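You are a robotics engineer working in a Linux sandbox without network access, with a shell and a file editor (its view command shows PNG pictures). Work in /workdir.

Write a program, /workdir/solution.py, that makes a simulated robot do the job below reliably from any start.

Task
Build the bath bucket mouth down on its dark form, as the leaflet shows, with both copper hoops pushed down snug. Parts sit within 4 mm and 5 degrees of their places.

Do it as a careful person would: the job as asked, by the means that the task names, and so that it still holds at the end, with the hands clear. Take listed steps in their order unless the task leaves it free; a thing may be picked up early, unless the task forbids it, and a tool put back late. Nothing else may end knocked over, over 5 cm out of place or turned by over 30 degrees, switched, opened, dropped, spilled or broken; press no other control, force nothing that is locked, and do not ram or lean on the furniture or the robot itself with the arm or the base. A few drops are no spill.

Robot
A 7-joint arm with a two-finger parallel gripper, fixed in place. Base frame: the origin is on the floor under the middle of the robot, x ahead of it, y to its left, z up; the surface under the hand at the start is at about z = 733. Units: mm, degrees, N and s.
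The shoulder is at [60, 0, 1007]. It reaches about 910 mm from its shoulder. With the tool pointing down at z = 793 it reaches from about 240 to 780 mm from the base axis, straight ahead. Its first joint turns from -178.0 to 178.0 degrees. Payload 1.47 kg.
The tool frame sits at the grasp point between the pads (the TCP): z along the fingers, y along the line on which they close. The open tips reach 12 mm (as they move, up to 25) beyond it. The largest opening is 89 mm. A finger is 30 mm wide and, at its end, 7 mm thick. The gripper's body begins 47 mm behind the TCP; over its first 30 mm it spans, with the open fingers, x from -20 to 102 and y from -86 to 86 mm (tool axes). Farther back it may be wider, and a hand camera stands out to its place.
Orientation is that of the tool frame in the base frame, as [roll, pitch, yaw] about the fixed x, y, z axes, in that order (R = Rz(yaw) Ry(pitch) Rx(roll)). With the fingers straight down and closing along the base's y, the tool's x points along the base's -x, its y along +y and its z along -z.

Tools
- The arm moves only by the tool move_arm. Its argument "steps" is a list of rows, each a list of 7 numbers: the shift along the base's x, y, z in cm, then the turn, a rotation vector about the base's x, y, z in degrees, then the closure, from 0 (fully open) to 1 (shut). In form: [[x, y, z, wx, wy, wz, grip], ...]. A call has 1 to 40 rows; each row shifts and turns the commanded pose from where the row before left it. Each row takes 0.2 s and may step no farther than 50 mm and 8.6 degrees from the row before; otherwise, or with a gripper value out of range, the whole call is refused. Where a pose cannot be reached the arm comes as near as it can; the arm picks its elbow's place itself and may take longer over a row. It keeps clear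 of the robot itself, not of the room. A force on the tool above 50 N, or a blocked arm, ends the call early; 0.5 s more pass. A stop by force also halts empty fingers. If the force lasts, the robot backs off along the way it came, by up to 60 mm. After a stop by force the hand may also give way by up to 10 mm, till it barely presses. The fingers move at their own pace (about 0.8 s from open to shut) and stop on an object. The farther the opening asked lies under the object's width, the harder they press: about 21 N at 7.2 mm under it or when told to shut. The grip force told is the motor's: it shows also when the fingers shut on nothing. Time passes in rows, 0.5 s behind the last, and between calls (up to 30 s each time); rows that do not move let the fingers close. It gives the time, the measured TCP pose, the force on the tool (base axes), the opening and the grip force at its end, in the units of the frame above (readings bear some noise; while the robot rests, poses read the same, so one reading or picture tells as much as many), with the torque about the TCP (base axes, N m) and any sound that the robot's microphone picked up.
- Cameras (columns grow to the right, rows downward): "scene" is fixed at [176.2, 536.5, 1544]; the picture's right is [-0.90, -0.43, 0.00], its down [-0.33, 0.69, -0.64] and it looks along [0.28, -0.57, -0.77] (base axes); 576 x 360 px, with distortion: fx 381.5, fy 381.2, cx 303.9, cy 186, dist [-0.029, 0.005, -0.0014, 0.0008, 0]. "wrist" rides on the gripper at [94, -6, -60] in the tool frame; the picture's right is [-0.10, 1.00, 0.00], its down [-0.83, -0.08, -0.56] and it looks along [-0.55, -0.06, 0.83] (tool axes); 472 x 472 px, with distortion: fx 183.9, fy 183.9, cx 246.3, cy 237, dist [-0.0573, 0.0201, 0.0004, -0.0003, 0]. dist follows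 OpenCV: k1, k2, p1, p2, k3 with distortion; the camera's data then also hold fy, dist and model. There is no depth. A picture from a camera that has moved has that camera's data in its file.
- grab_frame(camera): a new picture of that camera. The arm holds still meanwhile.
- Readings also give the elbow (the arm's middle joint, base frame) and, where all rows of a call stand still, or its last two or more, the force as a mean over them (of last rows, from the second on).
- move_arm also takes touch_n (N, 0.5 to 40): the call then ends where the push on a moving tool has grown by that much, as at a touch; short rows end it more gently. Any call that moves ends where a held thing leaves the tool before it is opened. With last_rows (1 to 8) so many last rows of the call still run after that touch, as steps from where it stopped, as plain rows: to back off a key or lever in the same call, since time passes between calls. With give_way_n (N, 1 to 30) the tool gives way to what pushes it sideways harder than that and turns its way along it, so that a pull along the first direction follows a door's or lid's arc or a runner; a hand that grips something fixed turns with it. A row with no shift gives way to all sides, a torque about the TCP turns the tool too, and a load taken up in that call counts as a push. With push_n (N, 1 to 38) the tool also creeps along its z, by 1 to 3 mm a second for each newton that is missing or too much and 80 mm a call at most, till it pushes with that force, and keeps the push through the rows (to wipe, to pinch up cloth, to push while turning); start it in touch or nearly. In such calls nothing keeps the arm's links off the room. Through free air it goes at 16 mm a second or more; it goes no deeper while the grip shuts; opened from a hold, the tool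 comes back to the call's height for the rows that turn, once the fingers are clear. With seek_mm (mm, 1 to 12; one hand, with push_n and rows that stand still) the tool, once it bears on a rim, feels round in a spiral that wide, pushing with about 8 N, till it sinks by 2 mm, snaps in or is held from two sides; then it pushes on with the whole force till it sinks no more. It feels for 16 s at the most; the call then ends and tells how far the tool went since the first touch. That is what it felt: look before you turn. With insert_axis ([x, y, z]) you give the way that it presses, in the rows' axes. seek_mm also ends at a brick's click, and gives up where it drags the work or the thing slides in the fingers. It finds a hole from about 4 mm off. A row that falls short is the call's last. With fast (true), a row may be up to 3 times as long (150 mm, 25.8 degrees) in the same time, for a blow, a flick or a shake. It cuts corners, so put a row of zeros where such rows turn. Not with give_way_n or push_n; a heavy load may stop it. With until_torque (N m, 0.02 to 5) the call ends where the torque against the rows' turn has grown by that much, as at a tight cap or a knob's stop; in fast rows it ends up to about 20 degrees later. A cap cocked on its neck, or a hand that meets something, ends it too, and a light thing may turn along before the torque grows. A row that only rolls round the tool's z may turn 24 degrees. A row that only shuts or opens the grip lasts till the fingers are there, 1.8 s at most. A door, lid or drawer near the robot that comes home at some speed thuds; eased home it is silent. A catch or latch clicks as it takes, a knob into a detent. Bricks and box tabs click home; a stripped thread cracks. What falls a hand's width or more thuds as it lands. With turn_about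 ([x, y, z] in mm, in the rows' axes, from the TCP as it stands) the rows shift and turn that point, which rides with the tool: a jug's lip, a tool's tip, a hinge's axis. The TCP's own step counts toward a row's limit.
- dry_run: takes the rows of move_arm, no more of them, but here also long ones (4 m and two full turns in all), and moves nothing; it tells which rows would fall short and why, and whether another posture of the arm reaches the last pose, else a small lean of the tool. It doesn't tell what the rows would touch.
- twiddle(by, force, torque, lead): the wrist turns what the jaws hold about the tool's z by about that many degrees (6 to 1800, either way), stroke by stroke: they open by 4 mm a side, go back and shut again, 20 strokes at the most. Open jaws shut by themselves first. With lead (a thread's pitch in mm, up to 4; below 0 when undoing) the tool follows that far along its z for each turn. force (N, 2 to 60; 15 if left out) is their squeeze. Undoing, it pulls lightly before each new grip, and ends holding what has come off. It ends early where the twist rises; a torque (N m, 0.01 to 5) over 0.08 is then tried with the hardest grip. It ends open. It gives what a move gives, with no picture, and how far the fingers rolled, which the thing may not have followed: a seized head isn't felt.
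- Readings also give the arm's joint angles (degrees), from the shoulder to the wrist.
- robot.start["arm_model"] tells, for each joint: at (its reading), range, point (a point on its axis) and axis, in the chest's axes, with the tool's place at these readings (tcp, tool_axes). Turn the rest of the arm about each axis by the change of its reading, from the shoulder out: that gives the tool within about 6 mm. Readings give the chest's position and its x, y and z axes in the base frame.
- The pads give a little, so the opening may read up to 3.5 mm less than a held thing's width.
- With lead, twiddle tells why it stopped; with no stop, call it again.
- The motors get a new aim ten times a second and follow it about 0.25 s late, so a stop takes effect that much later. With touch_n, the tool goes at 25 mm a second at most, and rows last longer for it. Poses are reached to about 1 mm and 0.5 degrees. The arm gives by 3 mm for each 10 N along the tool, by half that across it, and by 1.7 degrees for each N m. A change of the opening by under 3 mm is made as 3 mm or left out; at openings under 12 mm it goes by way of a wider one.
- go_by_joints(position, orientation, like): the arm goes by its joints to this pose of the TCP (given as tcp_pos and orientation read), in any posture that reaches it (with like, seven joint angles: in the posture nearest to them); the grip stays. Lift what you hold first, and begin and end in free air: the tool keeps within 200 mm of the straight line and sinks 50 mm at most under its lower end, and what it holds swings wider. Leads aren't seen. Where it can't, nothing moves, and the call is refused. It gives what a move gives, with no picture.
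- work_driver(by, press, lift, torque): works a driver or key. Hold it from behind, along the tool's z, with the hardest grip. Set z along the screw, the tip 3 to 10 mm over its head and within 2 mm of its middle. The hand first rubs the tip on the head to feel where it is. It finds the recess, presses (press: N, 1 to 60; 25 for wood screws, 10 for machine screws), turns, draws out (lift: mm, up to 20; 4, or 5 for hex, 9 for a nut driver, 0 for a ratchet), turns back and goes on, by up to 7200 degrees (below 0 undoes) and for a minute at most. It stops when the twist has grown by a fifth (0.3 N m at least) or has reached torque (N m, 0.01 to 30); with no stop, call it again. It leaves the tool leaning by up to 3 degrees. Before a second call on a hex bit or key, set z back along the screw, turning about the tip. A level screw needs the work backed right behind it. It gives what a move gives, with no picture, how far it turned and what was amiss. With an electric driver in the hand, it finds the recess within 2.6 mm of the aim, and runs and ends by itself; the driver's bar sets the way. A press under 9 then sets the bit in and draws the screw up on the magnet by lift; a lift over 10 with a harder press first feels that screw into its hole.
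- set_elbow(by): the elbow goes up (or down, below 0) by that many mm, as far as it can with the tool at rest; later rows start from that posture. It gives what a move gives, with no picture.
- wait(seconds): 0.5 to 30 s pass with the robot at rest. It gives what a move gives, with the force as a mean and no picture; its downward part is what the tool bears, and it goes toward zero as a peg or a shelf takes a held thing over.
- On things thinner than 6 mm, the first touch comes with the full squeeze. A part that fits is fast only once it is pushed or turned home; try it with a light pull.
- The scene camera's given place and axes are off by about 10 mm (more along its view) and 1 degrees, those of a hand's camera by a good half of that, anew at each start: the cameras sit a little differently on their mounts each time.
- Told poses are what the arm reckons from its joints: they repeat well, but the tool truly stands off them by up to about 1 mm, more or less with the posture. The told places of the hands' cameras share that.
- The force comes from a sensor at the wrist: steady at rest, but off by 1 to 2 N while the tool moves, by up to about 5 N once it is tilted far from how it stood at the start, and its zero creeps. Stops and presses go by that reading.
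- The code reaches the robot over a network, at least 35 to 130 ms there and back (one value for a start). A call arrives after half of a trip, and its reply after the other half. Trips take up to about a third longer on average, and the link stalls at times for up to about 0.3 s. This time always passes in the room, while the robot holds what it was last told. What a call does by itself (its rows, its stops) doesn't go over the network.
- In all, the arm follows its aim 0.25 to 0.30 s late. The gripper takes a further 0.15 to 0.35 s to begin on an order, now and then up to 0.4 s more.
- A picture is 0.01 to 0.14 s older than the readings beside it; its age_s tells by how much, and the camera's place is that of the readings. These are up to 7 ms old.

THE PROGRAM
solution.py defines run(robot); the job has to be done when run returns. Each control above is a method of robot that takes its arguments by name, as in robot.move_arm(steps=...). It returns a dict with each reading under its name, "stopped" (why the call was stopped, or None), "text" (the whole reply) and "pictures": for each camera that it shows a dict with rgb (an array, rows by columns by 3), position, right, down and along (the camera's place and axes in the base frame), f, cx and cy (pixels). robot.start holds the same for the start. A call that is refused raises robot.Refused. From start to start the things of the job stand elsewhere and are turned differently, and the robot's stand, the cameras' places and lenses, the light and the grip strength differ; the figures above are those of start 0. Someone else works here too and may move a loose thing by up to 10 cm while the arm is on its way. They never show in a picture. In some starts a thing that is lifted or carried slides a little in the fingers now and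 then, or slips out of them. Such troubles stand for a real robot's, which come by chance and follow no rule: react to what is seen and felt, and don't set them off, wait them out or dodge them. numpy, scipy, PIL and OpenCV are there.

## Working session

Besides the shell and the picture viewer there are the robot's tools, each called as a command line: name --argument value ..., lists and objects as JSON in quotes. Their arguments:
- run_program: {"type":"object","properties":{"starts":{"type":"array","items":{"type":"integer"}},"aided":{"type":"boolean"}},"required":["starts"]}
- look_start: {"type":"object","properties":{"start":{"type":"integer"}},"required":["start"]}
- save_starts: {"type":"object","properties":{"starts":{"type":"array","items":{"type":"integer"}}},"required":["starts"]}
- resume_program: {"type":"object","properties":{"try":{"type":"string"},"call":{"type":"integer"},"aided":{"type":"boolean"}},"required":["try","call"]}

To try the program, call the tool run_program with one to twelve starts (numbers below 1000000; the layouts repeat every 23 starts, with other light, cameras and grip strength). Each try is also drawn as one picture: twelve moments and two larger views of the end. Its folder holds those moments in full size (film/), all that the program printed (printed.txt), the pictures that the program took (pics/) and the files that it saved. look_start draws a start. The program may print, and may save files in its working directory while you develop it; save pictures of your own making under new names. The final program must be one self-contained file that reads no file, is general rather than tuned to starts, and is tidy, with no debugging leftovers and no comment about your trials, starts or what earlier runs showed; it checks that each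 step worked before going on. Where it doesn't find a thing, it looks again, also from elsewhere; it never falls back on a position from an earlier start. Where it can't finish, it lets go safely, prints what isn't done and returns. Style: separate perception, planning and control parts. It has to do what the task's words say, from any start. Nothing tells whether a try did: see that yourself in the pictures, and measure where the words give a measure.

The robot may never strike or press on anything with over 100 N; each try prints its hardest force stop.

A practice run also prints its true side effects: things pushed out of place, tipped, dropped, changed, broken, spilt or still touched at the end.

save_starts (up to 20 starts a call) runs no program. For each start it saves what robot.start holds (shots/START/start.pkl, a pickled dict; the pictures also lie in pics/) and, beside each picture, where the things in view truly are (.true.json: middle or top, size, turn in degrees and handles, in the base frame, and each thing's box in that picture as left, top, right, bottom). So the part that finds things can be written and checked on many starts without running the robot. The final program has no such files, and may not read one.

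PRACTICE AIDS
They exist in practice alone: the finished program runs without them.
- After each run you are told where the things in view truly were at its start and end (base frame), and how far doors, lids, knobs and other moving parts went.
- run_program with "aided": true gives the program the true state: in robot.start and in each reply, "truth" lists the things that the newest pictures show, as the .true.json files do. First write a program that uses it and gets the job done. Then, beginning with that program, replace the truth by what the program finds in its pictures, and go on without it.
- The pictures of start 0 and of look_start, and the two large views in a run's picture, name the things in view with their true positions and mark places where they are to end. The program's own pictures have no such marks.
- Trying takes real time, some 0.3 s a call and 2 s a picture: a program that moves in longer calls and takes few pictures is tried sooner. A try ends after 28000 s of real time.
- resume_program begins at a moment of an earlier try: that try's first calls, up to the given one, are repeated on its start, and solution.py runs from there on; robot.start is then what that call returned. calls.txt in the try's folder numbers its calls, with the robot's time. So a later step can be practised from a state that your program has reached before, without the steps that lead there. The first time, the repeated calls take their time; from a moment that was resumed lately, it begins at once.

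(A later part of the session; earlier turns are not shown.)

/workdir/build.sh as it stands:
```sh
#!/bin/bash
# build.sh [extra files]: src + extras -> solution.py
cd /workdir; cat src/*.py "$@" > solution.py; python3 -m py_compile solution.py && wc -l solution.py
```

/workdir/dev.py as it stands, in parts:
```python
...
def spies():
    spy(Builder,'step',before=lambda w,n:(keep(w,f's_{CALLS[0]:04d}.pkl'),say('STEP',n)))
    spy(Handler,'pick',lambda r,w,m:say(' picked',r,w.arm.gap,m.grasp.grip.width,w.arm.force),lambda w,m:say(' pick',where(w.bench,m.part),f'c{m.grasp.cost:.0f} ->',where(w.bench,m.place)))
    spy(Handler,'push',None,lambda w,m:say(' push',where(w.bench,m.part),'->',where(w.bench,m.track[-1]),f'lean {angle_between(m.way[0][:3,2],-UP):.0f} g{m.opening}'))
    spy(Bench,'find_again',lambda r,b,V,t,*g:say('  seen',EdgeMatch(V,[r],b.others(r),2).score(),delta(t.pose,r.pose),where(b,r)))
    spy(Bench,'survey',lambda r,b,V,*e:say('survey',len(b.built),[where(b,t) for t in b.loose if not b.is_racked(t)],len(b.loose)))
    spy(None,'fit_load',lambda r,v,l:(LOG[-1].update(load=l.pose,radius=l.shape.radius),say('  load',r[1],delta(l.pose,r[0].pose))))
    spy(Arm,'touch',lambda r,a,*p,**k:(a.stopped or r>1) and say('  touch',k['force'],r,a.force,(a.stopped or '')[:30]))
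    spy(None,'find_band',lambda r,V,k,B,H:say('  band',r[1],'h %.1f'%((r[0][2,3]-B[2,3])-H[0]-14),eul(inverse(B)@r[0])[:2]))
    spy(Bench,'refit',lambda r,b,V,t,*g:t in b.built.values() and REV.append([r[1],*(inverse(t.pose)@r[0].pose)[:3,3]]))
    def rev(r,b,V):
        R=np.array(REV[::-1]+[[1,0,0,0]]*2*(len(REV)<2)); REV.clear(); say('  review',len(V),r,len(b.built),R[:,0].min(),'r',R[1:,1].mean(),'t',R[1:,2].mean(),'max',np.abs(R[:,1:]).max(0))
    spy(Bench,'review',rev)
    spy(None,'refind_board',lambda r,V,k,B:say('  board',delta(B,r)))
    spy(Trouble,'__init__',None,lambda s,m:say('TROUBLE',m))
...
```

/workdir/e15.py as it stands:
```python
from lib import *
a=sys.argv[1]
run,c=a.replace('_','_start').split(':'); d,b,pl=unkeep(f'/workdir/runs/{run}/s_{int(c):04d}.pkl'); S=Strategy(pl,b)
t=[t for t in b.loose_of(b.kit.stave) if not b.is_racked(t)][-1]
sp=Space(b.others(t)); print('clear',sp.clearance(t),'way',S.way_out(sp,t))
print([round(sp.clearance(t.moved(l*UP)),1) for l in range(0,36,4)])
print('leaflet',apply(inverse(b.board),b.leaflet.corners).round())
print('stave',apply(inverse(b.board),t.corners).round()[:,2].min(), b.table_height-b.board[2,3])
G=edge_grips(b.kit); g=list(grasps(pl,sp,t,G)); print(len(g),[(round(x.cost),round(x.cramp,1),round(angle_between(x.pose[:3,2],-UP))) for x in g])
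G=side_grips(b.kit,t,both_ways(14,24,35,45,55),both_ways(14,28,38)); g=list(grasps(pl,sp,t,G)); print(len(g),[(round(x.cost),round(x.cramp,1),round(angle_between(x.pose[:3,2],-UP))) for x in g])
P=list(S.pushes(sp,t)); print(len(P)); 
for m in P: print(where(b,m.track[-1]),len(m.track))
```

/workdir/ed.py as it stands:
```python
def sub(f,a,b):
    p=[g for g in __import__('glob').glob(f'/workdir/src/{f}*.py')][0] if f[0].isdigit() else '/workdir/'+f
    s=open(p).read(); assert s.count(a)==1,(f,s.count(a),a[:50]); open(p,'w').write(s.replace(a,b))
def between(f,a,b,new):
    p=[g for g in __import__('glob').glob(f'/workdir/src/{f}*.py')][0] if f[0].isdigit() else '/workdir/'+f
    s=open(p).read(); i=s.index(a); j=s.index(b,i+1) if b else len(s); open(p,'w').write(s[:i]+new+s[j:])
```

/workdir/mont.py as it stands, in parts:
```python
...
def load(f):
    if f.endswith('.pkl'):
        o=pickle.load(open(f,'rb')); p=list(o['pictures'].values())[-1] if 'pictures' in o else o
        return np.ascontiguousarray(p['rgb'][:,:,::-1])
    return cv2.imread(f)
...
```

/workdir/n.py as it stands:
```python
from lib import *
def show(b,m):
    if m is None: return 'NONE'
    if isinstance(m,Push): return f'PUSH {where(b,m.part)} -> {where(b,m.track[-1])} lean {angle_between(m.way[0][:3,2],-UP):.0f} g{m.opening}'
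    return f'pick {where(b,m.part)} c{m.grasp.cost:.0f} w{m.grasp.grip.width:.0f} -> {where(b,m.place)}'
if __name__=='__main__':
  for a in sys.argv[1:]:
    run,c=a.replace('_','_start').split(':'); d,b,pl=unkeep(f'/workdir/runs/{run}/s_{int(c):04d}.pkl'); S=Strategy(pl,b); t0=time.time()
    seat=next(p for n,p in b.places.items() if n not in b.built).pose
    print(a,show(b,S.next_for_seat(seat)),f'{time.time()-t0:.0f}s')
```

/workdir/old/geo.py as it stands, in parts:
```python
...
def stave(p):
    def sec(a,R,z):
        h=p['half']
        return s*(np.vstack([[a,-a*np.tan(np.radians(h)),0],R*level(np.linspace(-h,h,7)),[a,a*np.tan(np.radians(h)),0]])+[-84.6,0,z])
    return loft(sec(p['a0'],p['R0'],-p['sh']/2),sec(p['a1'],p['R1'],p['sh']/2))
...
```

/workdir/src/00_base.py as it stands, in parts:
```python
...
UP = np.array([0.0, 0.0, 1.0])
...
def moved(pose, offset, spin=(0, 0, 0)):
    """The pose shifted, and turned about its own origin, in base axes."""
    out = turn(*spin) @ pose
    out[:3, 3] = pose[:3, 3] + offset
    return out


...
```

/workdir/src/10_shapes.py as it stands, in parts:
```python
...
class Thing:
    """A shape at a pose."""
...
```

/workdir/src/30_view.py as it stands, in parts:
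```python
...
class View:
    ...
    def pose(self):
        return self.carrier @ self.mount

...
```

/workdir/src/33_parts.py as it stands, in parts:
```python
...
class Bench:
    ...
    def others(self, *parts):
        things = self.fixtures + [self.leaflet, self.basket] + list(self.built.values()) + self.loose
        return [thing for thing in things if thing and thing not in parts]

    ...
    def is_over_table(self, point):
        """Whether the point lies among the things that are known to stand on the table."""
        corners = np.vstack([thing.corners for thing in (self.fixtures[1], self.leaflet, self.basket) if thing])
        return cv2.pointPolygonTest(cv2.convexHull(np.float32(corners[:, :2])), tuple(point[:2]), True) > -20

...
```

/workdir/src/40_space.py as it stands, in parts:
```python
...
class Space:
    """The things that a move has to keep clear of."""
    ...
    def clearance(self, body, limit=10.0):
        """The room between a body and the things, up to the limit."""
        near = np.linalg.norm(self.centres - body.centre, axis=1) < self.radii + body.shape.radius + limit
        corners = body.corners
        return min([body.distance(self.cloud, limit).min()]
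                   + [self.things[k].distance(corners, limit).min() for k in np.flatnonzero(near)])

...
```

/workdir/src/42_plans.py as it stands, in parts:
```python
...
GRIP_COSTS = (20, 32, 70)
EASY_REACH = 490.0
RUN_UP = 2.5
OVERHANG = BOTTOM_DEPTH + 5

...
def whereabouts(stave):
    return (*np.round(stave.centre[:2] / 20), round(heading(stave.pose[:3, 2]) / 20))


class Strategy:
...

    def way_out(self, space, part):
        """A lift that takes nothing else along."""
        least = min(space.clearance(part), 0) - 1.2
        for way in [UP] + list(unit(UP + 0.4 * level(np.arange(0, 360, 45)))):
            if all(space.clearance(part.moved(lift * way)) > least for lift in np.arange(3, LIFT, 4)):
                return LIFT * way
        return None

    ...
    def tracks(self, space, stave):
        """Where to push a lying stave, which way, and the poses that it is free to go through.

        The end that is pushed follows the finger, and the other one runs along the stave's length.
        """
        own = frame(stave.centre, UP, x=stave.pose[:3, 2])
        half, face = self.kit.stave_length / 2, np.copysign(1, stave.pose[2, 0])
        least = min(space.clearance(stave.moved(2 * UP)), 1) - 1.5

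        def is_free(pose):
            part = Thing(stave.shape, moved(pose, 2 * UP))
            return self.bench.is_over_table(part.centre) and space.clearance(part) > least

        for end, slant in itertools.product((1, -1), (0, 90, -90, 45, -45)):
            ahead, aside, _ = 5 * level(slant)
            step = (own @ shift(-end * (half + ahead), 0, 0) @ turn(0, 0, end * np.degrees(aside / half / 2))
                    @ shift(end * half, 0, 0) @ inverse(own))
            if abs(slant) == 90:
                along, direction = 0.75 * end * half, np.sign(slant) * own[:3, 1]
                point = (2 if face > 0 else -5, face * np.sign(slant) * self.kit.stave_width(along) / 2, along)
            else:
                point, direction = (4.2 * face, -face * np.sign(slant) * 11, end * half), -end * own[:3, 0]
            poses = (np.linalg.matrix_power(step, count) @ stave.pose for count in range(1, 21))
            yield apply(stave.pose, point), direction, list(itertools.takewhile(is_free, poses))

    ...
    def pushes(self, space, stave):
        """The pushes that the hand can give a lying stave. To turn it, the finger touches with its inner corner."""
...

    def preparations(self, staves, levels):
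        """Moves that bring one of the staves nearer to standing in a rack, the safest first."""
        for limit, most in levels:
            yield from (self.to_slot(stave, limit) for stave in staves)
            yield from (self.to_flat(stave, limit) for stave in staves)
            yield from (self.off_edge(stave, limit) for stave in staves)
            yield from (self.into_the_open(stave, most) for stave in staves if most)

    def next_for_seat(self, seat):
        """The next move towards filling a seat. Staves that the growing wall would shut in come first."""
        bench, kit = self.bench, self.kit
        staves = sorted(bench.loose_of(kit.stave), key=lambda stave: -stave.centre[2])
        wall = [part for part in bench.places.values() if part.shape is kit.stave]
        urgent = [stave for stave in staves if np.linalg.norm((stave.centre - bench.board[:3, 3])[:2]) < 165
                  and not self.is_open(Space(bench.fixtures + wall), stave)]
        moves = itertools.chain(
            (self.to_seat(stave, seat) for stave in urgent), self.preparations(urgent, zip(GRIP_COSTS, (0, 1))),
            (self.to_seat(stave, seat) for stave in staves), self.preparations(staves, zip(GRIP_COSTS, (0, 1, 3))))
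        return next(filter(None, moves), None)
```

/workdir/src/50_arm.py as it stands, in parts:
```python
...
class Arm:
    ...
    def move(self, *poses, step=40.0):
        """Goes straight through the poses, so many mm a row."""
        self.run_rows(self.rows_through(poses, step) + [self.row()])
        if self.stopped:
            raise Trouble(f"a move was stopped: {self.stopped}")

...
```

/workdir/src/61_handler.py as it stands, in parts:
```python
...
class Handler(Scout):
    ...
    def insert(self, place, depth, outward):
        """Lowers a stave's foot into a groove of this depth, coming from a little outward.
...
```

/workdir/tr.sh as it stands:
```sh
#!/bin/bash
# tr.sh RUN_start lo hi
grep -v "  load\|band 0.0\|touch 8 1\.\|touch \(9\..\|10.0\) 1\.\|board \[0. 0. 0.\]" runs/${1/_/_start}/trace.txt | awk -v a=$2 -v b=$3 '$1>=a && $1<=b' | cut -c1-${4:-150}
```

```bash
cd /workdir && sed -n 170,282p src/33_parts.py; cat lib.py | head -60; python - <<'E'
import json,glob
f=sorted(glob.glob('/workdir/shots/12/pics/*.true.json'))[0]
for t in (lambda j: j if isinstance(j,list) else j.get('things',j))(json.load(open(f))):
    if 'stave' not in json.dumps(t)[:60]: print(json.dumps(t)[:260])
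E
```

```text
        change = sum(map(np.linalg.norm, difference(load.pose, held.pose)))
        fits.append((rating - min(0.01 * change, 0.09), held, score))
    return max(fits, key=lambda entry: entry[0])[1:]


def find_leaflet(lines, board, table):
    """The leaning sheet behind the board, as a wedge; None if the lines show none."""
    local = apply(inverse(board), lines)
    lines = lines[(local[..., 0].min(1) > 150) & (lines[..., 2].min(1) > table + 25)]
    lengths = np.linalg.norm(lines[:, 1] - lines[:, 0], axis=1)
    found = [(800, None, None)]
    for line in lines[(lengths > 50) & (np.abs(lines[:, 1, 2] - lines[:, 0, 2]) < 4)][:40]:
        back = np.cross(line[1] - line[0], UP)
        for lean in range(10, 46, 2):
            sheet = frame(line.mean(0), UP, x=back * (back @ board[:3, 0])) @ turn(0, lean, 0)
            on = np.abs(apply(inverse(sheet), lines)[..., 0]).max(1) < 4
            found.append((lengths[on].sum(), sheet, lines[on]))
    _, sheet, lines = max(found, key=lambda entry: entry[0])
    if sheet is None:
        return None
    ends = apply(inverse(sheet), lines)[..., 1].ravel()
    ends = max((ends[(ends >= first) & (ends < first + LEAFLET_WIDTH)] for first in ends), key=len)
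    ys = np.percentile(ends, (0.5, 99.5)) + (-8, 8)
    foot = (table - sheet[2, 3]) / sheet[2, 2]
    return Thing(box((-2, 80), ys, (foot, foot + 0.75 * (ys[1] - ys[0])), spacing=8), sheet)


def find_basket(lines, scores, table):
    """The basket, from the corner that two sides of its rim make; None if the lines show none."""
    lengths = np.linalg.norm(lines[:, 1] - lines[:, 0], axis=1)
    keep = (lines[..., 2].min(1) > table + 45) & (np.ptp(lines[..., 2], axis=1) < 12) & (lengths > 55)
    lines, weights = lines[keep], (lengths * scores ** 2)[keep]
    found = [(25, None, None)]
    for a, b in itertools.permutations(lines[:40], 2):
        u, v = unit((a[1] - a[0]) * (1, 1, 0)), unit((b[1] - b[0]) * (1, 1, 0))
        corner = a.mean(0) + u * (u @ (b.mean(0) - a.mean(0)))
        rim = frame(corner, UP, x=a.mean(0) - corner)
        if abs(u @ v) < 0.1 and (b.mean(0) - corner) @ rim[:3, 1] > 0:
            local = apply(inverse(rim), lines)
            arms = [((np.abs(local[..., 1 - k]) < 8) & (np.abs(local[..., k] - 150) < 160)
                     & (np.abs(local[..., 2]) < 10)).all(1) for k in (0, 1)]
            if min(arm.sum() for arm in arms) > 0:
                rim = rim @ shift(*(np.average(local[arms[1 - k], :, k].mean(1), weights=weights[arms[1 - k]])
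                                    for k in (0, 1)), local[arms[0] | arms[1], :, 2].mean())
                found.append((2 * np.sqrt(weights[arms[0]].sum() * weights[arms[1]].sum()), rim, rim[2, 3] - table))
    _, rim, height = max(found, key=lambda entry: entry[0])
    if rim is None:
        return None
    outline = np.array([(-3, 10, 0), (10, -3, 0), (325, -3, 0), (325, 325, 0), (-3, 325, 0)])
    return Thing(loft(outline - height * UP, outline + 3 * UP, spacing=6), rim)


class Bench:
    """What is known of the things on the table. Parts are loose until they are built in."""

    def __init__(self, kit, board):
        self.kit, self.leaflet, self.basket = kit, None, None
        self.built, self.loose, self.corrections = {}, [], collections.Counter()
        self.set_board(board)

    def set_board(self, board):
        kit, self.board = self.kit, board
        self.table_height = board[2, 3] - kit.board_thickness
        table = box((-900, 900), (-900, 900), (-200, -kit.board_thickness), spacing=100)
        self.fixtures = [Thing(table, board)] + kit.fixtures(board)
        self.places = {name: Thing(part.shape, board @ part.pose) for name, part in kit.places.items()}
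        self.built = {name: self.places[name] for name in self.built}

    def others(self, *parts):
        things = self.fixtures + [self.leaflet, self.basket] + list(self.built.values()) + self.loose
        return [thing for thing in things if thing and thing not in parts]

    def loose_of(self, shape):
        return [part for part in self.loose if part.shape is shape]

    def loose_near(self, name, aside, above):
        """A loose part that stands within so many mm beside and above a place, or None."""
        place = self.places[name]
        for part in self.loose_of(place.shape):
            offset = part.centre - place.centre
            if abs(part.pose[2, 2]) > 0.95 and np.hypot(*offset[:2]) < aside and abs(offset[2]) < above:
                return part
        return None

    def build_in(self, name, part=None):
        self.loose = [other for other in self.loose if other is not part]
        self.built[name] = self.places[name]

    def is_racked(self, stave):
        foot = apply(inverse(self.board) @ stave.pose, (0, 0, -self.kit.stave_length / 2))
        return stave.pose[2, 2] > 0.97 and np.linalg.norm(foot - self.kit.slots, axis=1).min() < 8

    def is_over_table(self, point):
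        """Whether the point lies among the things that are known to stand on the table."""
        corners = np.vstack([thing.corners for thing in (self.fixtures[1], self.leaflet, self.basket) if thing])
        return cv2.pointPolygonTest(cv2.convexHull(np.float32(corners[:, :2])), tuple(point[:2]), True) > -20

    def may_rest(self, part, slack=4.5):
        """Whether the part would touch something there, and be inside nothing."""
        gap = min(separation(part, other) for other in self.others(part, self.basket, self.leaflet))
        return abs(gap) < slack and all(thing.distance(part.centre[None]) > least
                                        for thing, least in ((self.leaflet, 12), (self.basket, 0)) if thing)

    def is_inside_others(self, stave):
        core = apply(stave.pose, list(itertools.product([0], (-15, 0, 15), range(-42, 43, 14))))
        return sum((other.distance(core) < 0).sum() for other in self.others(stave)) > 1

    def resting(self, part):
        """The part, raised out of the table or the board if it seems to be sunk into them."""
        sunk = [-min(separation(part.moved(lift * UP), other) for other in self.fixtures[:2]) for lift in (0, 1)]
        return part.moved(np.clip(sunk[0], 0, 3) * (sunk[0] - sunk[1] > 0.8) * UP)

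    def settled(self, stave):
import os; os.environ['OPENBLAS_NUM_THREADS']='1'
import glob,pickle,sys,time
for _f in sorted(glob.glob('/workdir/src/*.py')): exec(compile(open(_f).read(),_f,'exec'))
from truth import truth
from mont import mont
np.set_printoptions(precision=2,suppress=True,linewidth=200); cv2.setNumThreads(1)
def load_views(d,mount=None,names=None):
    L=[l for l in pickle.load(open(f'{d}/log.pkl','rb')) if l['cam']=='wrist' and (names is None or l['name'] in names)]
    if mount is None:
        m=np.mean([inverse(l['pose'])@frame(l['pic']['position'],l['pic']['along'],x=l['pic']['right']) for l in L],0); mount=frame(m[:3,3],m[:3,2],x=m[:3,0])
    return [View(l['pic'],l['pose'],mount,l['pose'],l['gap']) for l in L]
def draw(v,things,others=(),sc=2,centre=None,size=120,gamma=.8):
    x,y,w,h=0,0,*v.size
    if centre is not None:
        x,y=np.clip(v.project(np.array(centre,float))-size/2,0,v.size-size).astype(int); w=h=size
    im=cv2.resize((255*(v.rgb[y:y+h,x:x+w,::-1]/255.)**gamma).astype(np.uint8),None,fx=sc,fy=sc,interpolation=cv2.INTER_CUBIC)
    for k,t in enumerate(things):
        for p in (v.project(visible_edges(v,t,[o for o in others if o is not t])[0])-[x,y]+.5)*sc-.5: cv2.circle(im,tuple(np.int32(np.round(p))),1,[(255,0,0),(0,160,0),(255,0,255),(0,0,255)][k%4],-1)
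    return im
def survey(i):
    d=f'/workdir/runs/006_start{i}'; s,B,m=pickle.load(open(d+'/cal.pkl','rb')); return Kit(s),B,load_views(d,m)
SUR=[0,1,2,4,5,6,8,10,12,16,22]
def eul(T): return Rotation.from_matrix(T[:3,:3]).as_euler('xyz',degrees=True)
def top(bench,extra=(),sc=.75,org=(330,620),size=(560,1080)):
    im=np.full((int(size[0]*sc),int(size[1]*sc),3),30,np.uint8); Bi=inverse(bench.board)
    def pix(P): P=apply(Bi,P); return np.int32(np.c_[(org[1]-P[:,1])*sc,(org[0]-P[:,0])*sc]*16)
    for ts,c in ((bench.fixtures[1:],(110,110,110)),([t for t in (bench.leaflet,bench.basket) if t],(0,0,255)),(bench.built.values(),(0,200,0)),(bench.loose,(0,220,255)),(extra,(255,200,0))):
        for t in ts:
            for h in t.shape.hulls: cv2.polylines(im,[cv2.convexHull(pix(apply(t.pose,h.corners)))],True,c,1,cv2.LINE_AA,4)
            if t.shape is bench.kit.stave and abs(t.pose[2,2])<.9: cv2.circle(im,tuple(int(x) for x in pix(apply(t.pose,[(0,0,40)]))[0]//16),4,c,-1 if t.pose[2,0]>0 else 1)
    return im
def report(bench,T):
    out=[]
    for t in bench.loose:
        name={bench.kit.stave:'stave',bench.kit.bottom:'bottom',bench.kit.hoops[0]:'large',bench.kit.hoops[1]:'small'}[t.shape]
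        c=[x for x in T if name in x['name']]
        x=min(c,key=lambda x:np.linalg.norm(x['centre']-t.centre)) if c else dict(centre=[0,0,0],tilt=0); e=np.linalg.norm(x['centre']-t.centre)
        tl=angle_between((t.pose@turn(0,LEAN,0))[:3,2],UP)
        if name!='stave': out.append(f'{name}:{t.score:.2f}:{e:.1f}')
        elif e>3 or abs(tl-x['tilt'])>2 or t.score<.65: out.append(f'!{t.score:.2f}:{e:.1f}:{x["tilt"]}/{tl:.0f}')
    return f'{len(bench.loose_of(bench.kit.stave))}/{sum("stave" in x["name"] for x in T)} '+' '.join(out)
exec(compile(open('/workdir/dev.py').read(),'dev.py','exec'))
def state(i): return unkeep(f'/workdir/runs/{"006" if i in SUR else "014"}_start{i}/state.pkl')
def rundir(i): return f'/workdir/runs/{"006" if i in SUR else "014"}_start{i}'
def views_of(i,d): return load_views(rundir(i),d['m'])[-17:] if i not in SUR else load_views(rundir(i),d['m'])

def logged(run,lo,hi=None):
    """state and views of calls lo..hi of a run"""
    d=f'/workdir/runs/{run}'; L=pickle.load(open(d+'/log.pkl','rb')); P=sorted(glob.glob(d+'/pics/*_wrist.png'),key=lambda f:int(f.split('/')[-1].split('_')[0]))[-len(L):]
    S=sorted(glob.glob(d+'/s_*.pkl')); st,b,pl=unkeep(([f for f in S if int(f[-8:-4])<=lo] or S[:1])[-1]); V=[]
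    for l,f in zip(L,P):
        if lo<=l['call']<=(hi or lo): l['pic']['rgb']=cv2.imread(f)[...,::-1].copy(); V.append(View(l['pic'],l['pose'],st['m'],l['pose'],l['gap'])); V[-1].call=l['call']; V[-1].load=l.get('load')
    return b,pl,V

def loadcase(e):
    pic=dict(e['pic']); pic['rgb']=cv2.imdecode(pic['rgb'],1); v=View(pic,e['carrier'],e['mount'],e['carrier'],10); v.free=np.unpackbits(e['free']).reshape(472,472)
    k=Kit(e['s']); return v,Thing(k.stave,e['load']),k
{"name": "bucket bottom", "centre": [182.0, 502.0, 826.0], "size": [159.0, 159.0, 10.0], "yaw": -135.0, "tilt": 90, "foot_top_z": [746.0, 905.0], "box": [259, 210, 318, 250]}
{"name": "large copper hoop", "centre": [167.0, 520.0, 754.0], "size": [198.0, 198.0, 16.0], "yaw": 63.0, "tilt": 0, "foot_top_z": [746.0, 762.0], "box": [248, 227, 320, 287]}
{"name": "small copper hoop", "centre": [501.0, 94.0, 754.0], "size": [189.0, 189.0, 16.0], "yaw": 34.0, "tilt": 0, "foot_top_z": [746.0, 762.0], "box": [333, 116, 385, 153]}
{"name": "bucket form", "centre": [415.0, 352.0, 790.0], "size": [232.0, 232.0, 88.0], "yaw": -45.0, "tilt": 0, "foot_top_z": [746.0, 834.0], "box": [269, 137, 339, 200]}
```

```bash
cd /workdir && cat > /tmp/ed1.py <<'E'
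import sys; sys.path.insert(0,'/workdir')
from ed import *
sub('42','''        least = min(space.clearance(stave.moved(2 * UP)), 1) - 1.5

        def is_free(pose):
            part = Thing(stave.shape, moved(pose, 2 * UP))
            return self.bench.is_over_table(part.centre) and space.clearance(part) > least
''','''        least = min(space.clearance(stave.moved(2 * UP)), 1) - 1.5
        farthest = max(self.reach_to(stave.pose) + 15, LONG_REACH)

        def is_free(pose):
            part = Thing(stave.shape, moved(pose, 2 * UP))
            return (self.reach_to(pose) < farthest and self.bench.is_over_table(part.centre)
                    and space.clearance(part) > least)
''')
sub('42','''    def way_out(self''','''    def reach_to(self, pose):
        return np.hypot(*(pose[:2, 3] - self.planner.kinematics.shoulder[:2]))

    def way_out(self''')
sub('42','EASY_REACH = 490.0\n','EASY_REACH = 490.0\nLONG_REACH = 820.0\n')
sub('42','''    def preparations(self''','''    def stir(self, stave):
        """Any push that leaves an awkward stave lying otherwise, and as near as may be."""
        tried = {whereabouts(part) for part in self.pushed_from + [stave]}
        moves = self.pushes(Space(self.bench.others(stave)), stave) if abs(stave.pose[2, 2]) < 0.8 else []
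        moves = [move for move in moves if whereabouts(Thing(stave.shape, move.track[-1])) not in tried]
        return min(moves, key=lambda move: self.reach_to(move.track[-1]) - len(move.track), default=None)

    def preparations(self''')
sub('42','''self.preparations(staves, zip(GRIP_COSTS, (0, 1, 3))))
''','''self.preparations(staves, zip(GRIP_COSTS, (0, 1, 3))),
            map(self.stir, staves))
''')
E
python /tmp/ed1.py && python n.py 039_81:632 039_90:906 039_89:733 039_79:647 039_79:365 039_79:439; python e15.py 039_79:647 | tail -8; ls runs/039_start89/s_* | tail -12 | xargs -n1 basename | tr '\n' ' '; ./tr.sh 039_89 560 900 | grep -v "touch\|review\|board" | cut -c1-170 | head -40
```

```text
039_81:632 PUSH [ 158 -115   20] h55 x0.6 z-0.2 -> [137 -82  20] h10 x0.6 z-0.2 lean 0 g0 56s
039_90:906 pick [ 34 221  22] h-162 x0.2 z-0.0 c16 w10 -> [ 102 -161   49] h90 x0.0 z1.0 1s
039_89:733 PUSH [225 403  -3] h-8 x1.0 z-0.0 -> [253 388  -3] h7 x1.0 z-0.0 lean 10 g0 4s
039_79:647 PUSH [250 352  -3] h-101 x1.0 z0.0 -> [247 368  -3] h-109 x1.0 z0.0 lean 27 g0 4s
039_79:365 PUSH [212 291  -3] h-62 x1.0 z-0.0 -> [236 269  -3] h-78 x1.0 z-0.0 lean 34 g0 32s
039_79:439 PUSH [163 222   3] h-96 x1.0 z0.0 -> [170 282   3] h-96 x1.0 z0.0 lean 10 g0 14s
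stave -9.0 -8.823591960075873
0 []
0 []
4
[254 372  -3] h-101 x1.0 z0.0 4
[260 351  -3] h-90 x1.0 z0.0 4
[259 366  -3] h-93 x1.0 z0.0 4
[247 368  -3] h-109 x1.0 z0.0 4
s_0733.pkl s_0753.pkl s_0780.pkl s_0807.pkl s_0834.pkl s_0898.pkl s_0962.pkl s_1026.pkl s_1090.pkl s_1154.pkl s_1218.pkl s_1282.pkl  560   857   seen 0.73 [-3.4  0.7  1.4] [-0.1 -4.4  0.2] [ 106 -357   51] h92 x0.1 z1.0
 565   866  picked True 10.6 10.43 [ 0.4 -0.2  0.4]
 577   884 STEP stave 10
 577   884  pick [  63 -136    6] h50 x1.0 z-0.0 c10 -> [ 106 -246   30] h-90 x1.0 z0.0
 584   895   seen 0.83 [-0.5  0.3 -0.8] [-0.   0.3 -0.8] [  63 -137    5] h50 x1.0 z-0.0
 589   904  picked True 49.2 48.67 [0.2 0.2 0.4]
 597   916 STEP stave 10
 597   916  pick [ 106 -246   25] h-90 x1.0 z-0.0 c6 -> [ 106 -167   51] h90 x0.0 z1.0
 604   923   seen 0.79 [-1.  -0.  -0.2] [ 0.  -0.2 -0.1] [ 106 -246   24] h-90 x1.0 z-0.0
 609   933  picked True 46.5 46.17 [ 0.5 -0.6 -0.2]
 611   934 REFUSED it found no way there; nothing moved
 622   952 STEP stave 10
 622   952  pick [ 106 -167   50] h100 x0.0 z1.0 c0 -> [-2 87 62] h-90 x0.1 z1.0
 630   966   seen 0.67 [-2.4  0.4  0.8] [-0.4 -3.4 -0.2] [ 106 -164   51] h89 x0.1 z1.0
 630   966  picked False 24.4 10.43 [ 0.2 -0.1  0.6]
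 630   966 STEP stave 10
 630   966  pick [ 106 -164   51] h89 x0.1 z1.0 c10 -> [-2 87 62] h-90 x0.1 z1.0
 638   981  picked True 10.6 10.43 [ 0.2 -0.2  0.5]
 650   999 STEP stave 11
 650   999  pick [202 261  -3] h-17 x-1.0 z-0.0 c0 -> [106 246  30] h90 x-1.0 z0.0
 672  1030   seen 0.62 [0.2 0.1 0.7] [ 0.  -0.4 -0.3] [202 261  -3] h-17 x-1.0 z0.0
 677  1039  picked True 47.2 46.98 [ 0.2 -0.3  0.3]
 685  1053 STEP stave 11
 685  1053  pick [106 246  25] h90 x-1.0 z-0.0 c8 -> [ 106 -171   51] h-90 x0.0 z1.0
 692  1062   seen 0.8 [ 1.  -0.2 -1.5] [ 0.2 -0.1 -1.2] [106 245  24] h90 x-1.0 z0.0
 697  1071  picked True 45.9 46.17 [ 0.1 -0.2  0.8]
 709  1090 STEP stave 11
 709  1090  pick [ 106 -171   50] h-97 x0.0 z1.0 c0 -> [-46  74  62] h-60 x0.1 z1.0
 716  1100   seen 0.76 [-2.6  1.   0.7] [ 0.4 -4.4 -0.2] [ 105 -174   51] h-89 x0.1 z1.0
 721  1109  picked True 10.6 10.43 [ 0.4 -0.1  0.1]
 733  1126 STEP stave 12
 733  1126  push [225 403  -3] h-8 x1.0 z-0.0 -> [300 381  -3] h31 x1.0 z-0.0 lean 34 g0
 753  1156   seen 0.72 [ 0.1  0.2 -0.2] [-0.   0.  -0.1] [225 403  -3] h-8 x1.0 z0.0
 753  1156 STEP stave 12
 753  1156  push [225 403  -3] h-8 x1.0 z0.0 -> [300 381  -3] h31 x1.0 z0.0 lean 34 g0
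 780  1198   seen 0.81 [ 0.2 -0.5 48.5] [ 9.8 -0.1 -0.2] [273 396  -3] h1 x1.0 z-0.0
 780  1198 STEP stave 12
 780  1198  push [273 396  -3] h1 x1.0 z-0.0 -> [319 384  -3] h25 x1.0 z-0.0 lean 27 g0
 807  1248   seen 0.76 [ 0.1  4.8 39.9] [ 7.7  0.2 -0.2] [313 392  -3] h9 x1.0 z-0.0
 807  1248 STEP stave 12
```

```bash
cd /workdir && grep -n "REFUSED\|TROUBLE" runs/039_start90/trace.txt | cut -c1-90 | head -12; grep -n "REFUSED" runs/039_start89/trace.txt | cut -c1-60; sed -i 's/lambda r,v,l:(LOG/lambda r,v,l,*f:(LOG/' dev.py; ./build.sh dev.py; (nohup python t.py > /tmp/t.out 2>&1 &)
```

```text
7:  68   116 TROUBLE the part is not between the fingers
60: 309   467 TROUBLE a move was stopped: stopped in row 7: the held thing left the tool; 
85: 433   649 TROUBLE a move was stopped: stopped in row 1: the held thing left the tool; 
101: 527   788 TROUBLE a part is not where it was
121: 635   951 REFUSED it found no way there; nothing moved
122: 636   951 REFUSED it found no way there; nothing moved
131: 663   991 REFUSED it found no way there; nothing moved
192: 841  1264 TROUBLE no stave that can be gripped is in sight
199: 906  1335 TROUBLE no stave that can be gripped is in sight
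206: 970  1432 TROUBLE no stave that can be gripped is in sight
213:1034  1527 TROUBLE no stave that can be gripped is in sight
220:1098  1624 TROUBLE no stave that can be gripped is in sight
100: 542   827 REFUSED it found no way there; nothing moved
119: 611   934 REFUSED it found no way there; nothing moved
2450 solution.py
```

resume_program --try "039_start90" --call 837

```text
start 90: the program ran to its end; ended at 1827 s after 350 calls; force stops 0; side effects: none; picture: runs/041_start90/film.png
truly, at the start (base frame, mm): bucket bottom middle [164.0, 544.0, 818.0], turned -134.0 degrees; bucket stave middle [343.0, 591.0, 791.0], turned 136.0 degrees; bucket stave middle [313.0, 750.0, 739.0], turned -95.0 degrees; bucket stave middle [289.0, 642.0, 791.0], turned 136.0 degrees; bucket stave middle [263.0, 668.0, 791.0], turned 136.0 degrees; bucket stave middle [236.0, 693.0, 791.0], turned 136.0 degrees; bucket stave middle [209.0, 719.0, 791.0], turned 136.0 degrees; bucket stave middle [572.0, 374.0, 791.0], turned -44.0 degrees; bucket stave middle [598.0, 349.0, 791.0], turned -44.0 degrees; bucket stave middle [407.0, 246.0, 748.0], turned -22.0 degrees; bucket stave middle [652.0, 297.0, 791.0], turned -43.0 degrees; bucket stave middle [626.0, 272.0, 791.0], turned -135.0 degrees; bucket stave middle [706.0, 246.0, 791.0], turned -44.0 degrees; large copper hoop middle [129.0, 543.0, 750.0], turned -4.0 degrees; small copper hoop middle [547.0, 174.0, 750.0], turned 37.0 degrees
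truly, at the end (base frame, mm): bucket bottom middle [387.0, 409.0, 830.0], turned -103.0 degrees; bucket stave middle [448.0, 351.0, 803.0], turned -44.0 degrees; bucket stave middle [306.0, 428.0, 803.0], turned 166.0 degrees; bucket stave middle [307.0, 385.0, 803.0], turned -163.0 degrees; bucket stave middle [330.0, 348.0, 803.0], turned -134.0 degrees; bucket stave middle [411.0, 329.0, 803.0], turned -74.0 degrees; bucket stave middle [368.0, 328.0, 802.0], turned -104.0 degrees; bucket stave middle [468.0, 389.0, 803.0], turned -14.0 degrees; bucket stave middle [467.0, 432.0, 803.0], turned 16.0 degrees; bucket stave middle [327.0, 466.0, 803.0], turned 136.0 degrees; bucket stave middle [445.0, 469.0, 803.0], turned 46.0 degrees; bucket stave middle [407.0, 490.0, 803.0], turned 76.0 degrees; bucket stave middle [363.0, 489.0, 803.0], turned 106.0 degrees; large copper hoop middle [387.0, 409.0, 781.0], turned -167.0 degrees; small copper hoop middle [387.0, 409.0, 829.0], turned -128.0 degrees; bucket form middle [387.0, 409.0, 784.0], turned -44.0 degrees
resumed 039_start90/s_0841.pkl
Trouble: a part is not where it was.
missing 0
```

resume_program --try "039_start81" --call 566

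```text
start 81: the program ran to its end; ended at 3774 s after 1305 calls; force stops 0; side effects: none; picture: runs/042_start81/film.png
truly, at the start (base frame, mm): bucket bottom middle [182.0, 502.0, 826.0], turned -135.0 degrees; bucket stave middle [374.0, 546.0, 798.0], turned 135.0 degrees; bucket stave middle [346.0, 574.0, 798.0], turned 135.0 degrees; bucket stave middle [318.0, 602.0, 798.0], turned 135.0 degrees; bucket stave middle [317.0, 711.0, 746.0], turned -91.0 degrees; bucket stave middle [263.0, 658.0, 798.0], turned 135.0 degrees; bucket stave middle [235.0, 686.0, 798.0], turned 135.0 degrees; bucket stave middle [610.0, 310.0, 798.0], turned -45.0 degrees; bucket stave middle [637.0, 282.0, 798.0], turned -45.0 degrees; bucket stave middle [665.0, 254.0, 798.0], turned -45.0 degrees; bucket stave middle [693.0, 226.0, 798.0], turned -45.0 degrees; bucket stave middle [721.0, 198.0, 798.0], turned -45.0 degrees; bucket stave middle [748.0, 170.0, 798.0], turned -45.0 degrees; large copper hoop middle [167.0, 520.0, 754.0], turned 63.0 degrees; small copper hoop middle [501.0, 94.0, 754.0], turned 34.0 degrees; bucket form middle [415.0, 352.0, 790.0], turned -45.0 degrees
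truly, at the end (base frame, mm): bucket bottom middle [415.0, 352.0, 839.0], turned 15.0 degrees; bucket stave middle [438.0, 266.0, 810.0], turned -75.0 degrees; bucket stave middle [392.0, 437.0, 810.0], turned 105.0 degrees; bucket stave middle [392.0, 267.0, 810.0], turned -105.0 degrees; bucket stave middle [330.0, 375.0, 810.0], turned 165.0 degrees; bucket stave middle [500.0, 329.0, 810.0], turned -15.0 degrees; bucket stave middle [477.0, 289.0, 810.0], turned -45.0 degrees; bucket stave middle [330.0, 329.0, 810.0], turned -165.0 degrees; bucket stave middle [500.0, 374.0, 810.0], turned 15.0 degrees; bucket stave middle [352.0, 289.0, 810.0], turned -135.0 degrees; bucket stave middle [438.0, 437.0, 810.0], turned 75.0 degrees; bucket stave middle [353.0, 414.0, 810.0], turned 135.0 degrees; bucket stave middle [478.0, 414.0, 810.0], turned 45.0 degrees; large copper hoop middle [415.0, 352.0, 787.0], turned -133.0 degrees; small copper hoop middle [415.0, 352.0, 837.0], turned -161.0 degrees; bucket form middle [415.0, 352.0, 790.0], turned -45.0 degrees
resumed 039_start81/s_0567.pkl
Trouble: a part is not where it was.
missing 0
```

resume_program --try "039_start89" --call 730

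```text
start 89: the program ran to its end; ended at 2093 s after 605 calls; force stops 0; side effects: none; picture: runs/043_start89/film.png
truly, at the start (base frame, mm): bucket bottom middle [410.0, 358.0, 810.0], turned -174.0 degrees; bucket stave middle [583.0, 254.0, 783.0], turned 96.0 degrees; bucket stave middle [579.0, 293.0, 783.0], turned 96.0 degrees; bucket stave middle [669.0, 361.0, 729.0], turned -165.0 degrees; bucket stave middle [571.0, 369.0, 783.0], turned 96.0 degrees; bucket stave middle [568.0, 408.0, 783.0], turned 96.0 degrees; bucket stave middle [678.0, 504.0, 729.0], turned 177.0 degrees; bucket stave middle [631.0, -81.0, 783.0], turned 96.0 degrees; bucket stave middle [454.0, -82.0, 738.0], turned -37.0 degrees; bucket stave middle [622.0, -149.0, 783.0], turned -84.0 degrees; bucket stave middle [579.0, -34.0, 738.0], turned -124.0 degrees; bucket stave middle [629.0, -225.0, 783.0], turned -84.0 degrees; bucket stave middle [633.0, -264.0, 783.0], turned -84.0 degrees; large copper hoop middle [471.0, -253.0, 740.0], turned -10.0 degrees; small copper hoop middle [390.0, 337.0, 740.0], turned 172.0 degrees; bucket form middle [493.0, 81.0, 775.0], turned -84.0 degrees
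truly, at the end (base frame, mm): bucket bottom middle [493.0, 82.0, 823.0], turned 36.0 degrees; bucket stave middle [459.0, 1.0, 795.0], turned -115.0 degrees; bucket stave middle [503.0, -6.0, 795.0], turned -85.0 degrees; bucket stave middle [442.0, 152.0, 795.0], turned 126.0 degrees; bucket stave middle [579.0, 91.0, 795.0], turned 6.0 degrees; bucket stave middle [423.0, 29.0, 795.0], turned -144.0 degrees; bucket stave middle [719.0, 504.0, 729.0], turned -163.0 degrees; bucket stave middle [562.0, 133.0, 795.0], turned 35.0 degrees; bucket stave middle [528.0, 161.0, 795.0], turned 65.0 degrees; bucket stave middle [545.0, 11.0, 795.0], turned -55.0 degrees; bucket stave middle [484.0, 168.0, 795.0], turned 96.0 degrees; bucket stave middle [572.0, 46.0, 795.0], turned -24.0 degrees; bucket stave middle [406.0, 71.0, 795.0], turned -174.0 degrees; large copper hoop middle [471.0, -253.0, 740.0], turned -10.0 degrees; small copper hoop middle [390.0, 337.0, 740.0], turned 172.0 degrees; bucket form middle [493.0, 81.0, 775.0], turned -84.0 degrees
resumed 039_start89/s_0733.pkl
Trouble: no stave that can be gripped is in sight.
Trouble: no stave that can be gripped is in sight.
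Trouble: no stave that can be gripped is in sight.
Trouble: no stave that can be gripped is in sight.
Trouble: no stave that can be gripped is in sight.
Trouble: no stave that can be gripped is in sight.
Trouble: no stave that can be gripped is in sight.
Trouble: no stave that can be gripped is in sight.
missing 3
```

```bash
cd /workdir && cat /tmp/t.out | tail -3; for r in 041_90 042_81 043_89; do echo == $r; ./tr.sh $r 0 9000 | grep -v "touch\|review\|board\|STEP\|band\|load" | cut -c1-150 | awk '!/ push /||++k%1==0' | head -$([ $r = 042_81 ] && echo 62 || echo 16); done
```

```text
20 24s B-60 F[u 24 b-55 r0 o9] ........S[d 8] .S[u 6] .F[d 0] S[d 8] .PUSH[32 16 l10 g0] PUSH[47 -24 l48 g0] PUSH[20 -23 l27 g0] F[u 19 b-14 r-4 o14] S[u 6] .
21 5s B-60 .......10 ..F[u 0] S[u 8] 10 F[d 8] S[d 12] .
22 9s B60 .........S[u 8] 10 S[d 10] 10 PUSH[16 -8 l10 g0] F[d 0] S[d 8] .
== 041_90
 842     0  pick [ 34 221  22] h-162 x0.2 z-0.0 c16 -> [ 102 -161   49] h90 x0.0 z1.0
 849  1273   seen 0.77 [-0.6 -0.2  0.4] [ 0.1  0.1 -0.3] [ 34 220  22] h-162 x0.2 z-0.0
 854  1283  picked True 9.9 10.04 [-0.9  0.7  0. ]
 865  1302  pick [ 102 -161   49] h91 x0.0 z1.0 c0 -> [-74  40  60] h-30 x0.1 z1.0
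 872  1310   seen 0.79 [-2.4  0.5 -0.1] [-0.3 -2.8  0.3] [ 103 -158   49] h88 x0.1 z1.0
 877  1319  picked True 9.9 10.04 [-0.3  0.8 -0.3]
 909  1358  pick [-79 280   9] h27 x-0.0 z1.0 c0 -> [  0   0 111] h0 x0.0 z1.0
 915  1379   seen 0.61 [-1.4 -1.1 -1. ] [ 1.  -0.3  0. ] [-81 280   8] h24 x-0.0 z1.0
 920  1387  picked True 3.2 3.37 [-0.2  0.1 -1. ]
1015  1537  pick [ -61 -279    9] h-102 x-0.0 z1.0 c0 -> [  0   0 111] h0 x0.0 z1.0
1021  1554 TROUBLE a part is not where it was
1086  1627 survey 14 ['[ -53 -217    9] h-117 x-0.0 z1.0'] 1
1086  1627  pick [ -53 -217    9] h-117 x-0.0 z1.0 c0 -> [  0   0 111] h0 x0.0 z1.0
1092  1660   seen 0.55 [-0.5  0.8 -1.3] [-1.2 -0.5  0. ] [ -53 -216    8] h75 x0.0 z1.0
1097  1668  picked True 3.2 3.37 [-0.4  0.6 -0.9]
== 042_81
 568     0  push [ 158 -115   20] h54 x0.6 z-0.2 -> [137 -82  20] h10 x0.6 z-0.2 lean 0 g0
 588   910   seen 0.75 [-0.  -0.   0.2] [-0.1  0.4  0.4] [ 158 -115   20] h54 x0.6 z-0.2
 588   910  push [ 158 -115   20] h54 x0.6 z-0.2 -> [137 -82  20] h10 x0.6 z-0.2 lean 0 g0
 615   977   seen 0.8 [ 1.9 -3.3 -2.7] [-12.   -1.3  10.2] [ 154 -115   19] h45 x0.7 z-0.0
 615   977  push [ 154 -115   19] h45 x0.7 z-0.0 -> [140 -89  19] h12 x0.7 z-0.0 lean 0 g0
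 642  1043   seen 0.48 [ 22.4 -19.2  -5.7] [172.4  -2.8   2.7] [129 -98  22] h-143 x0.8 z-0.0
 642  1043  push [129 -98  22] h-143 x0.8 z-0.0 -> [  49 -159   22] h-143 x0.8 z-0.0 lean 10 g0
 669  1108   seen 0.47 [-1.2  0.6  3.5] [-177.4    0.5   -1.4] [ 126 -101   21] h39 x0.8 z-0.0
 669  1108  push [ 126 -101   21] h39 x0.8 z-0.0 -> [  49 -163   21] h39 x0.8 z-0.0 lean 0 g0
 696  1176   seen 0.46 [-0.   0.1  0.1] [0.  0.1 0. ] [ 127 -101   21] h39 x0.8 z-0.0
 696  1176  push [ 127 -101   21] h39 x0.8 z-0.0 -> [  49 -163   21] h39 x0.8 z-0.0 lean 0 g0
 723  1245   seen 0.47 [-0.2  0.2 -0.2] [0.  0.1 0.2] [ 127 -101   21] h39 x0.8 z-0.0
 723  1245  push [ 127 -101   21] h39 x0.8 z-0.0 -> [  49 -164   21] h39 x0.8 z-0.0 lean 0 g0
 750  1313   seen 0.45 [-0.2 -0.2 -0. ] [-0.  -0.1  0.3] [ 127 -101   21] h39 x0.8 z-0.0
 750  1313  push [ 127 -101   21] h39 x0.8 z-0.0 -> [  49 -164   21] h39 x0.8 z-0.0 lean 0 g0
 777  1381   seen 0.47 [0.1 0.1 0.3] [-0.   0.1  0.1] [ 127 -101   21] h39 x0.8 z-0.0
 777  1381  push [ 127 -101   21] h39 x0.8 z-0.0 -> [  49 -164   21] h39 x0.8 z-0.0 lean 0 g0
 804  1449   seen 0.45 [ 0.1  0.1 -0.1] [-0.  0.  0.] [ 127 -101   21] h39 x0.8 z-0.0
 804  1449  push [ 127 -101   21] h39 x0.8 z-0.0 -> [  49 -164   21] h39 x0.8 z-0.0 lean 0 g0
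 831  1516   seen 0.46 [-0.2  0.1  0.1] [-0.1  0.1  0.2] [ 127 -101   21] h39 x0.8 z-0.0
 831  1516  push [ 127 -101   21] h39 x0.8 z-0.0 -> [  49 -164   21] h39 x0.8 z-0.0 lean 0 g0
 858  1584   seen 0.46 [-0.1 -0.2 -0. ] [ 0.  -0.   0.1] [ 127 -101   21] h39 x0.8 z-0.0
 858  1584  push [ 127 -101   21] h39 x0.8 z-0.0 -> [  49 -164   21] h39 x0.8 z-0.0 lean 0 g0
 885  1654   seen 0.47 [-0.1 -0.1  0. ] [-0.  0.  0.] [ 127 -101   20] h39 x0.8 z-0.0
 885  1654  push [ 127 -101   20] h39 x0.8 z-0.0 -> [  49 -164   20] h39 x0.8 z-0.0 lean 0 g0
 912  1725   seen 0.46 [-0.2  0.1 -0. ] [-0.   0.1  0. ] [ 127 -101   20] h39 x0.8 z-0.0
 912  1725  push [ 127 -101   20] h39 x0.8 z-0.0 -> [  49 -164   20] h39 x0.8 z-0.0 lean 0 g0
 939  1793   seen 0.47 [-0.  -0.1 -0.1] [-0.  -0.1  0.1] [ 127 -101   20] h39 x0.8 z-0.0
 939  1793  push [ 127 -101   20] h39 x0.8 z-0.0 -> [  49 -164   20] h39 x0.8 z-0.0 lean 0 g0
 966  1862   seen 0.45 [ 0.2  0.1 -0. ] [-0.   0.1  0.1] [ 127 -101   20] h39 x0.8 z-0.0
 966  1862  push [ 127 -101   20] h39 x0.8 z-0.0 -> [  49 -164   20] h39 x0.8 z-0.0 lean 0 g0
 993  1930   seen 0.47 [-0.1  0.1 -0.1] [ 0.  -0.1  0. ] [ 127 -101   20] h39 x0.8 z-0.0
 993  1930  push [ 127 -101   20] h39 x0.8 z-0.0 -> [  49 -164   20] h39 x0.8 z-0.0 lean 0 g0
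1020  1997   seen 0.47 [-0.1 -0.1 -0.1] [ 0.  -0.1 -0. ] [ 127 -101   20] h39 x0.8 z-0.0
1020  1997  push [ 127 -101   20] h39 x0.8 z-0.0 -> [  49 -164   20] h39 x0.8 z-0.0 lean 0 g0
1047  2067   seen 0.45 [0.2 0.1 0.2] [0.  0.1 0.1] [ 127 -101   21] h39 x0.8 z-0.0
1047  2067  push [ 127 -101   21] h39 x0.8 z-0.0 -> [  49 -164   21] h39 x0.8 z-0.0 lean 0 g0
1074  2134   seen 0.45 [-0.3 -0.3 -0.1] [ 0.1 -0.2 -0.1] [ 127 -101   20] h39 x0.8 z-0.0
1074  2134  push [ 127 -101   20] h39 x0.8 z-0.0 -> [  49 -164   20] h39 x0.8 z-0.0 lean 0 g0
1101  2202   seen 0.47 [ 0.   0.1 -0.1] [-0.1  0.2  0.2] [ 127 -101   20] h39 x0.8 z-0.0
1101  2202  push [ 127 -101   20] h39 x0.8 z-0.0 -> [  49 -164   20] h39 x0.8 z-0.0 lean 0 g0
1128  2273   seen 0.45 [0.4 0.3 0.1] [ 0.   0.  -0.1] [ 127 -101   21] h39 x0.8 z-0.0
1128  2273  push [ 127 -101   21] h39 x0.8 z-0.0 -> [  49 -164   21] h39 x0.8 z-0.0 lean 0 g0
1155  2341   seen 0.45 [-0.2 -0.   0. ] [-0.   0.1  0. ] [ 127 -101   21] h39 x0.8 z-0.0
1155  2341  push [ 127 -101   21] h39 x0.8 z-0.0 -> [  49 -164   21] h39 x0.8 z-0.0 lean 0 g0
1182  2409   seen 0.47 [-0.1 -0.2 -0.4] [ 0.  -0.2 -0.1] [ 126 -101   20] h39 x0.8 z-0.0
1182  2409  push [ 126 -101   20] h39 x0.8 z-0.0 -> [  49 -164   20] h39 x0.8 z-0.0 lean 0 g0
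1209  2476   seen 0.45 [-0.2 -0.1  0.1] [-0.1  0.2 -0. ] [ 127 -101   20] h39 x0.8 z-0.0
1209  2476  push [ 127 -101   20] h39 x0.8 z-0.0 -> [  49 -164   20] h39 x0.8 z-0.0 lean 0 g0
1236  2546   seen 0.46 [0.  0.  0.2] [0.  0.1 0.2] [ 127 -101   20] h39 x0.8 z-0.0
1236  2546  push [ 127 -101   20] h39 x0.8 z-0.0 -> [  49 -164   20] h39 x0.8 z-0.0 lean 0 g0
1263  2615   seen 0.46 [0.2 0.1 0.1] [0.  0.  0.1] [ 127 -101   20] h39 x0.8 z-0.0
1263  2615  push [ 127 -101   20] h39 x0.8 z-0.0 -> [  49 -164   20] h39 x0.8 z-0.0 lean 0 g0
1290  2683   seen 0.45 [-0.2  0.  -0.1] [-0.1  0.  -0. ] [ 127 -101   20] h39 x0.8 z-0.0
1290  2683  push [ 127 -101   20] h39 x0.8 z-0.0 -> [  49 -164   20] h39 x0.8 z-0.0 lean 0 g0
1317  2755   seen 0.46 [-0.1 -0.3 -0.1] [ 0.1 -0.2  0.1] [ 127 -101   20] h39 x0.8 z-0.0
1317  2755  push [ 127 -101   20] h39 x0.8 z-0.0 -> [  49 -164   20] h39 x0.8 z-0.0 lean 0 g0
1344  2823   seen 0.47 [-0.  -0.   0.1] [-0.   0.1  0.1] [ 127 -101   20] h39 x0.8 z-0.0
1344  2823  push [ 127 -101   20] h39 x0.8 z-0.0 -> [  49 -164   20] h39 x0.8 z-0.0 lean 0 g0
1371  2890   seen 0.46 [0.1 0.1 0. ] [-0.  0. -0.] [ 127 -101   20] h39 x0.8 z-0.0
1371  2890  push [ 127 -101   20] h39 x0.8 z-0.0 -> [  49 -164   20] h39 x0.8 z-0.0 lean 0 g0
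1398  2962   seen 0.46 [0.3 0.3 0. ] [-0.1  0.   0. ] [ 127 -101   21] h39 x0.8 z-0.0
== 043_89
 734     0  push [225 403  -3] h-8 x1.0 z-0.0 -> [253 388  -3] h7 x1.0 z-0.0 lean 10 g0
 754  1160   seen 0.73 [ 0.1  0.2 -0. ] [-0.1  0.  -0.2] [225 403  -3] h-9 x1.0 z0.0
 754  1160  push [225 403  -3] h-9 x1.0 z0.0 -> [253 388  -3] h7 x1.0 z0.0 lean 10 g0
 781  1200   seen 0.73 [ 0.2  2.3 15.4] [ 4.4 -0.3 -0.1] [240 398  -3] h-4 x1.0 z-0.0
 781  1200  push [240 398  -3] h-4 x1.0 z-0.0 -> [209 390  -3] h-20 x1.0 z-0.0 lean 41 g0
 808  1241   seen 0.69 [ -0.3  -2.  -28.5] [-5.8  0.1  0.1] [212 402  -3] h-10 x1.0 z-0.0
 808  1241  push [212 402  -3] h-10 x1.0 z-0.0 -> [239 386  -3] h6 x1.0 z-0.0 lean 27 g44
 835  1284   seen 0.63 [ 0.3 -0.1 20.6] [ 7.1  0.1 -0.5] [232 399  -3] h-3 x1.0 z-0.0
 835  1284  push [232 399  -3] h-3 x1.0 z-0.0 -> [261 387  -3] h13 x1.0 z-0.0 lean 10 g0
 862  1331   seen 0.72 [ 0.  -0.2 22. ] [9.5 0.2 0.1] [254 398  -3] h7 x1.0 z-0.0
 862  1331  push [254 398  -3] h7 x1.0 z-0.0 -> [269 393  -3] h15 x1.0 z-0.0 lean 10 g0
 889  1374   seen 0.76 [ 0.3 -0.4 10.9] [ 4.4  0.  -0.5] [265 399  -3] h11 x1.0 z-0.0
 889  1374 TROUBLE no stave that can be gripped is in sight
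 953  1451 survey 12 ['[ -55 -330   10] h-123 x0.0 z1.0', '[-78 265   9] h96 x0.0 z1.0', '[265 400  -3] h11 x1.0 z-0.0'] 3
 953  1451 TROUBLE no stave that can be gripped is in sight
1017  1549 survey 12 ['[-78 265   8] h72 x-0.0 z1.0', '[ -55 -330    9] h-129 x0.0 z1.0', '[266 400  -3] h11 x1.0 z-0.0'] 3
```

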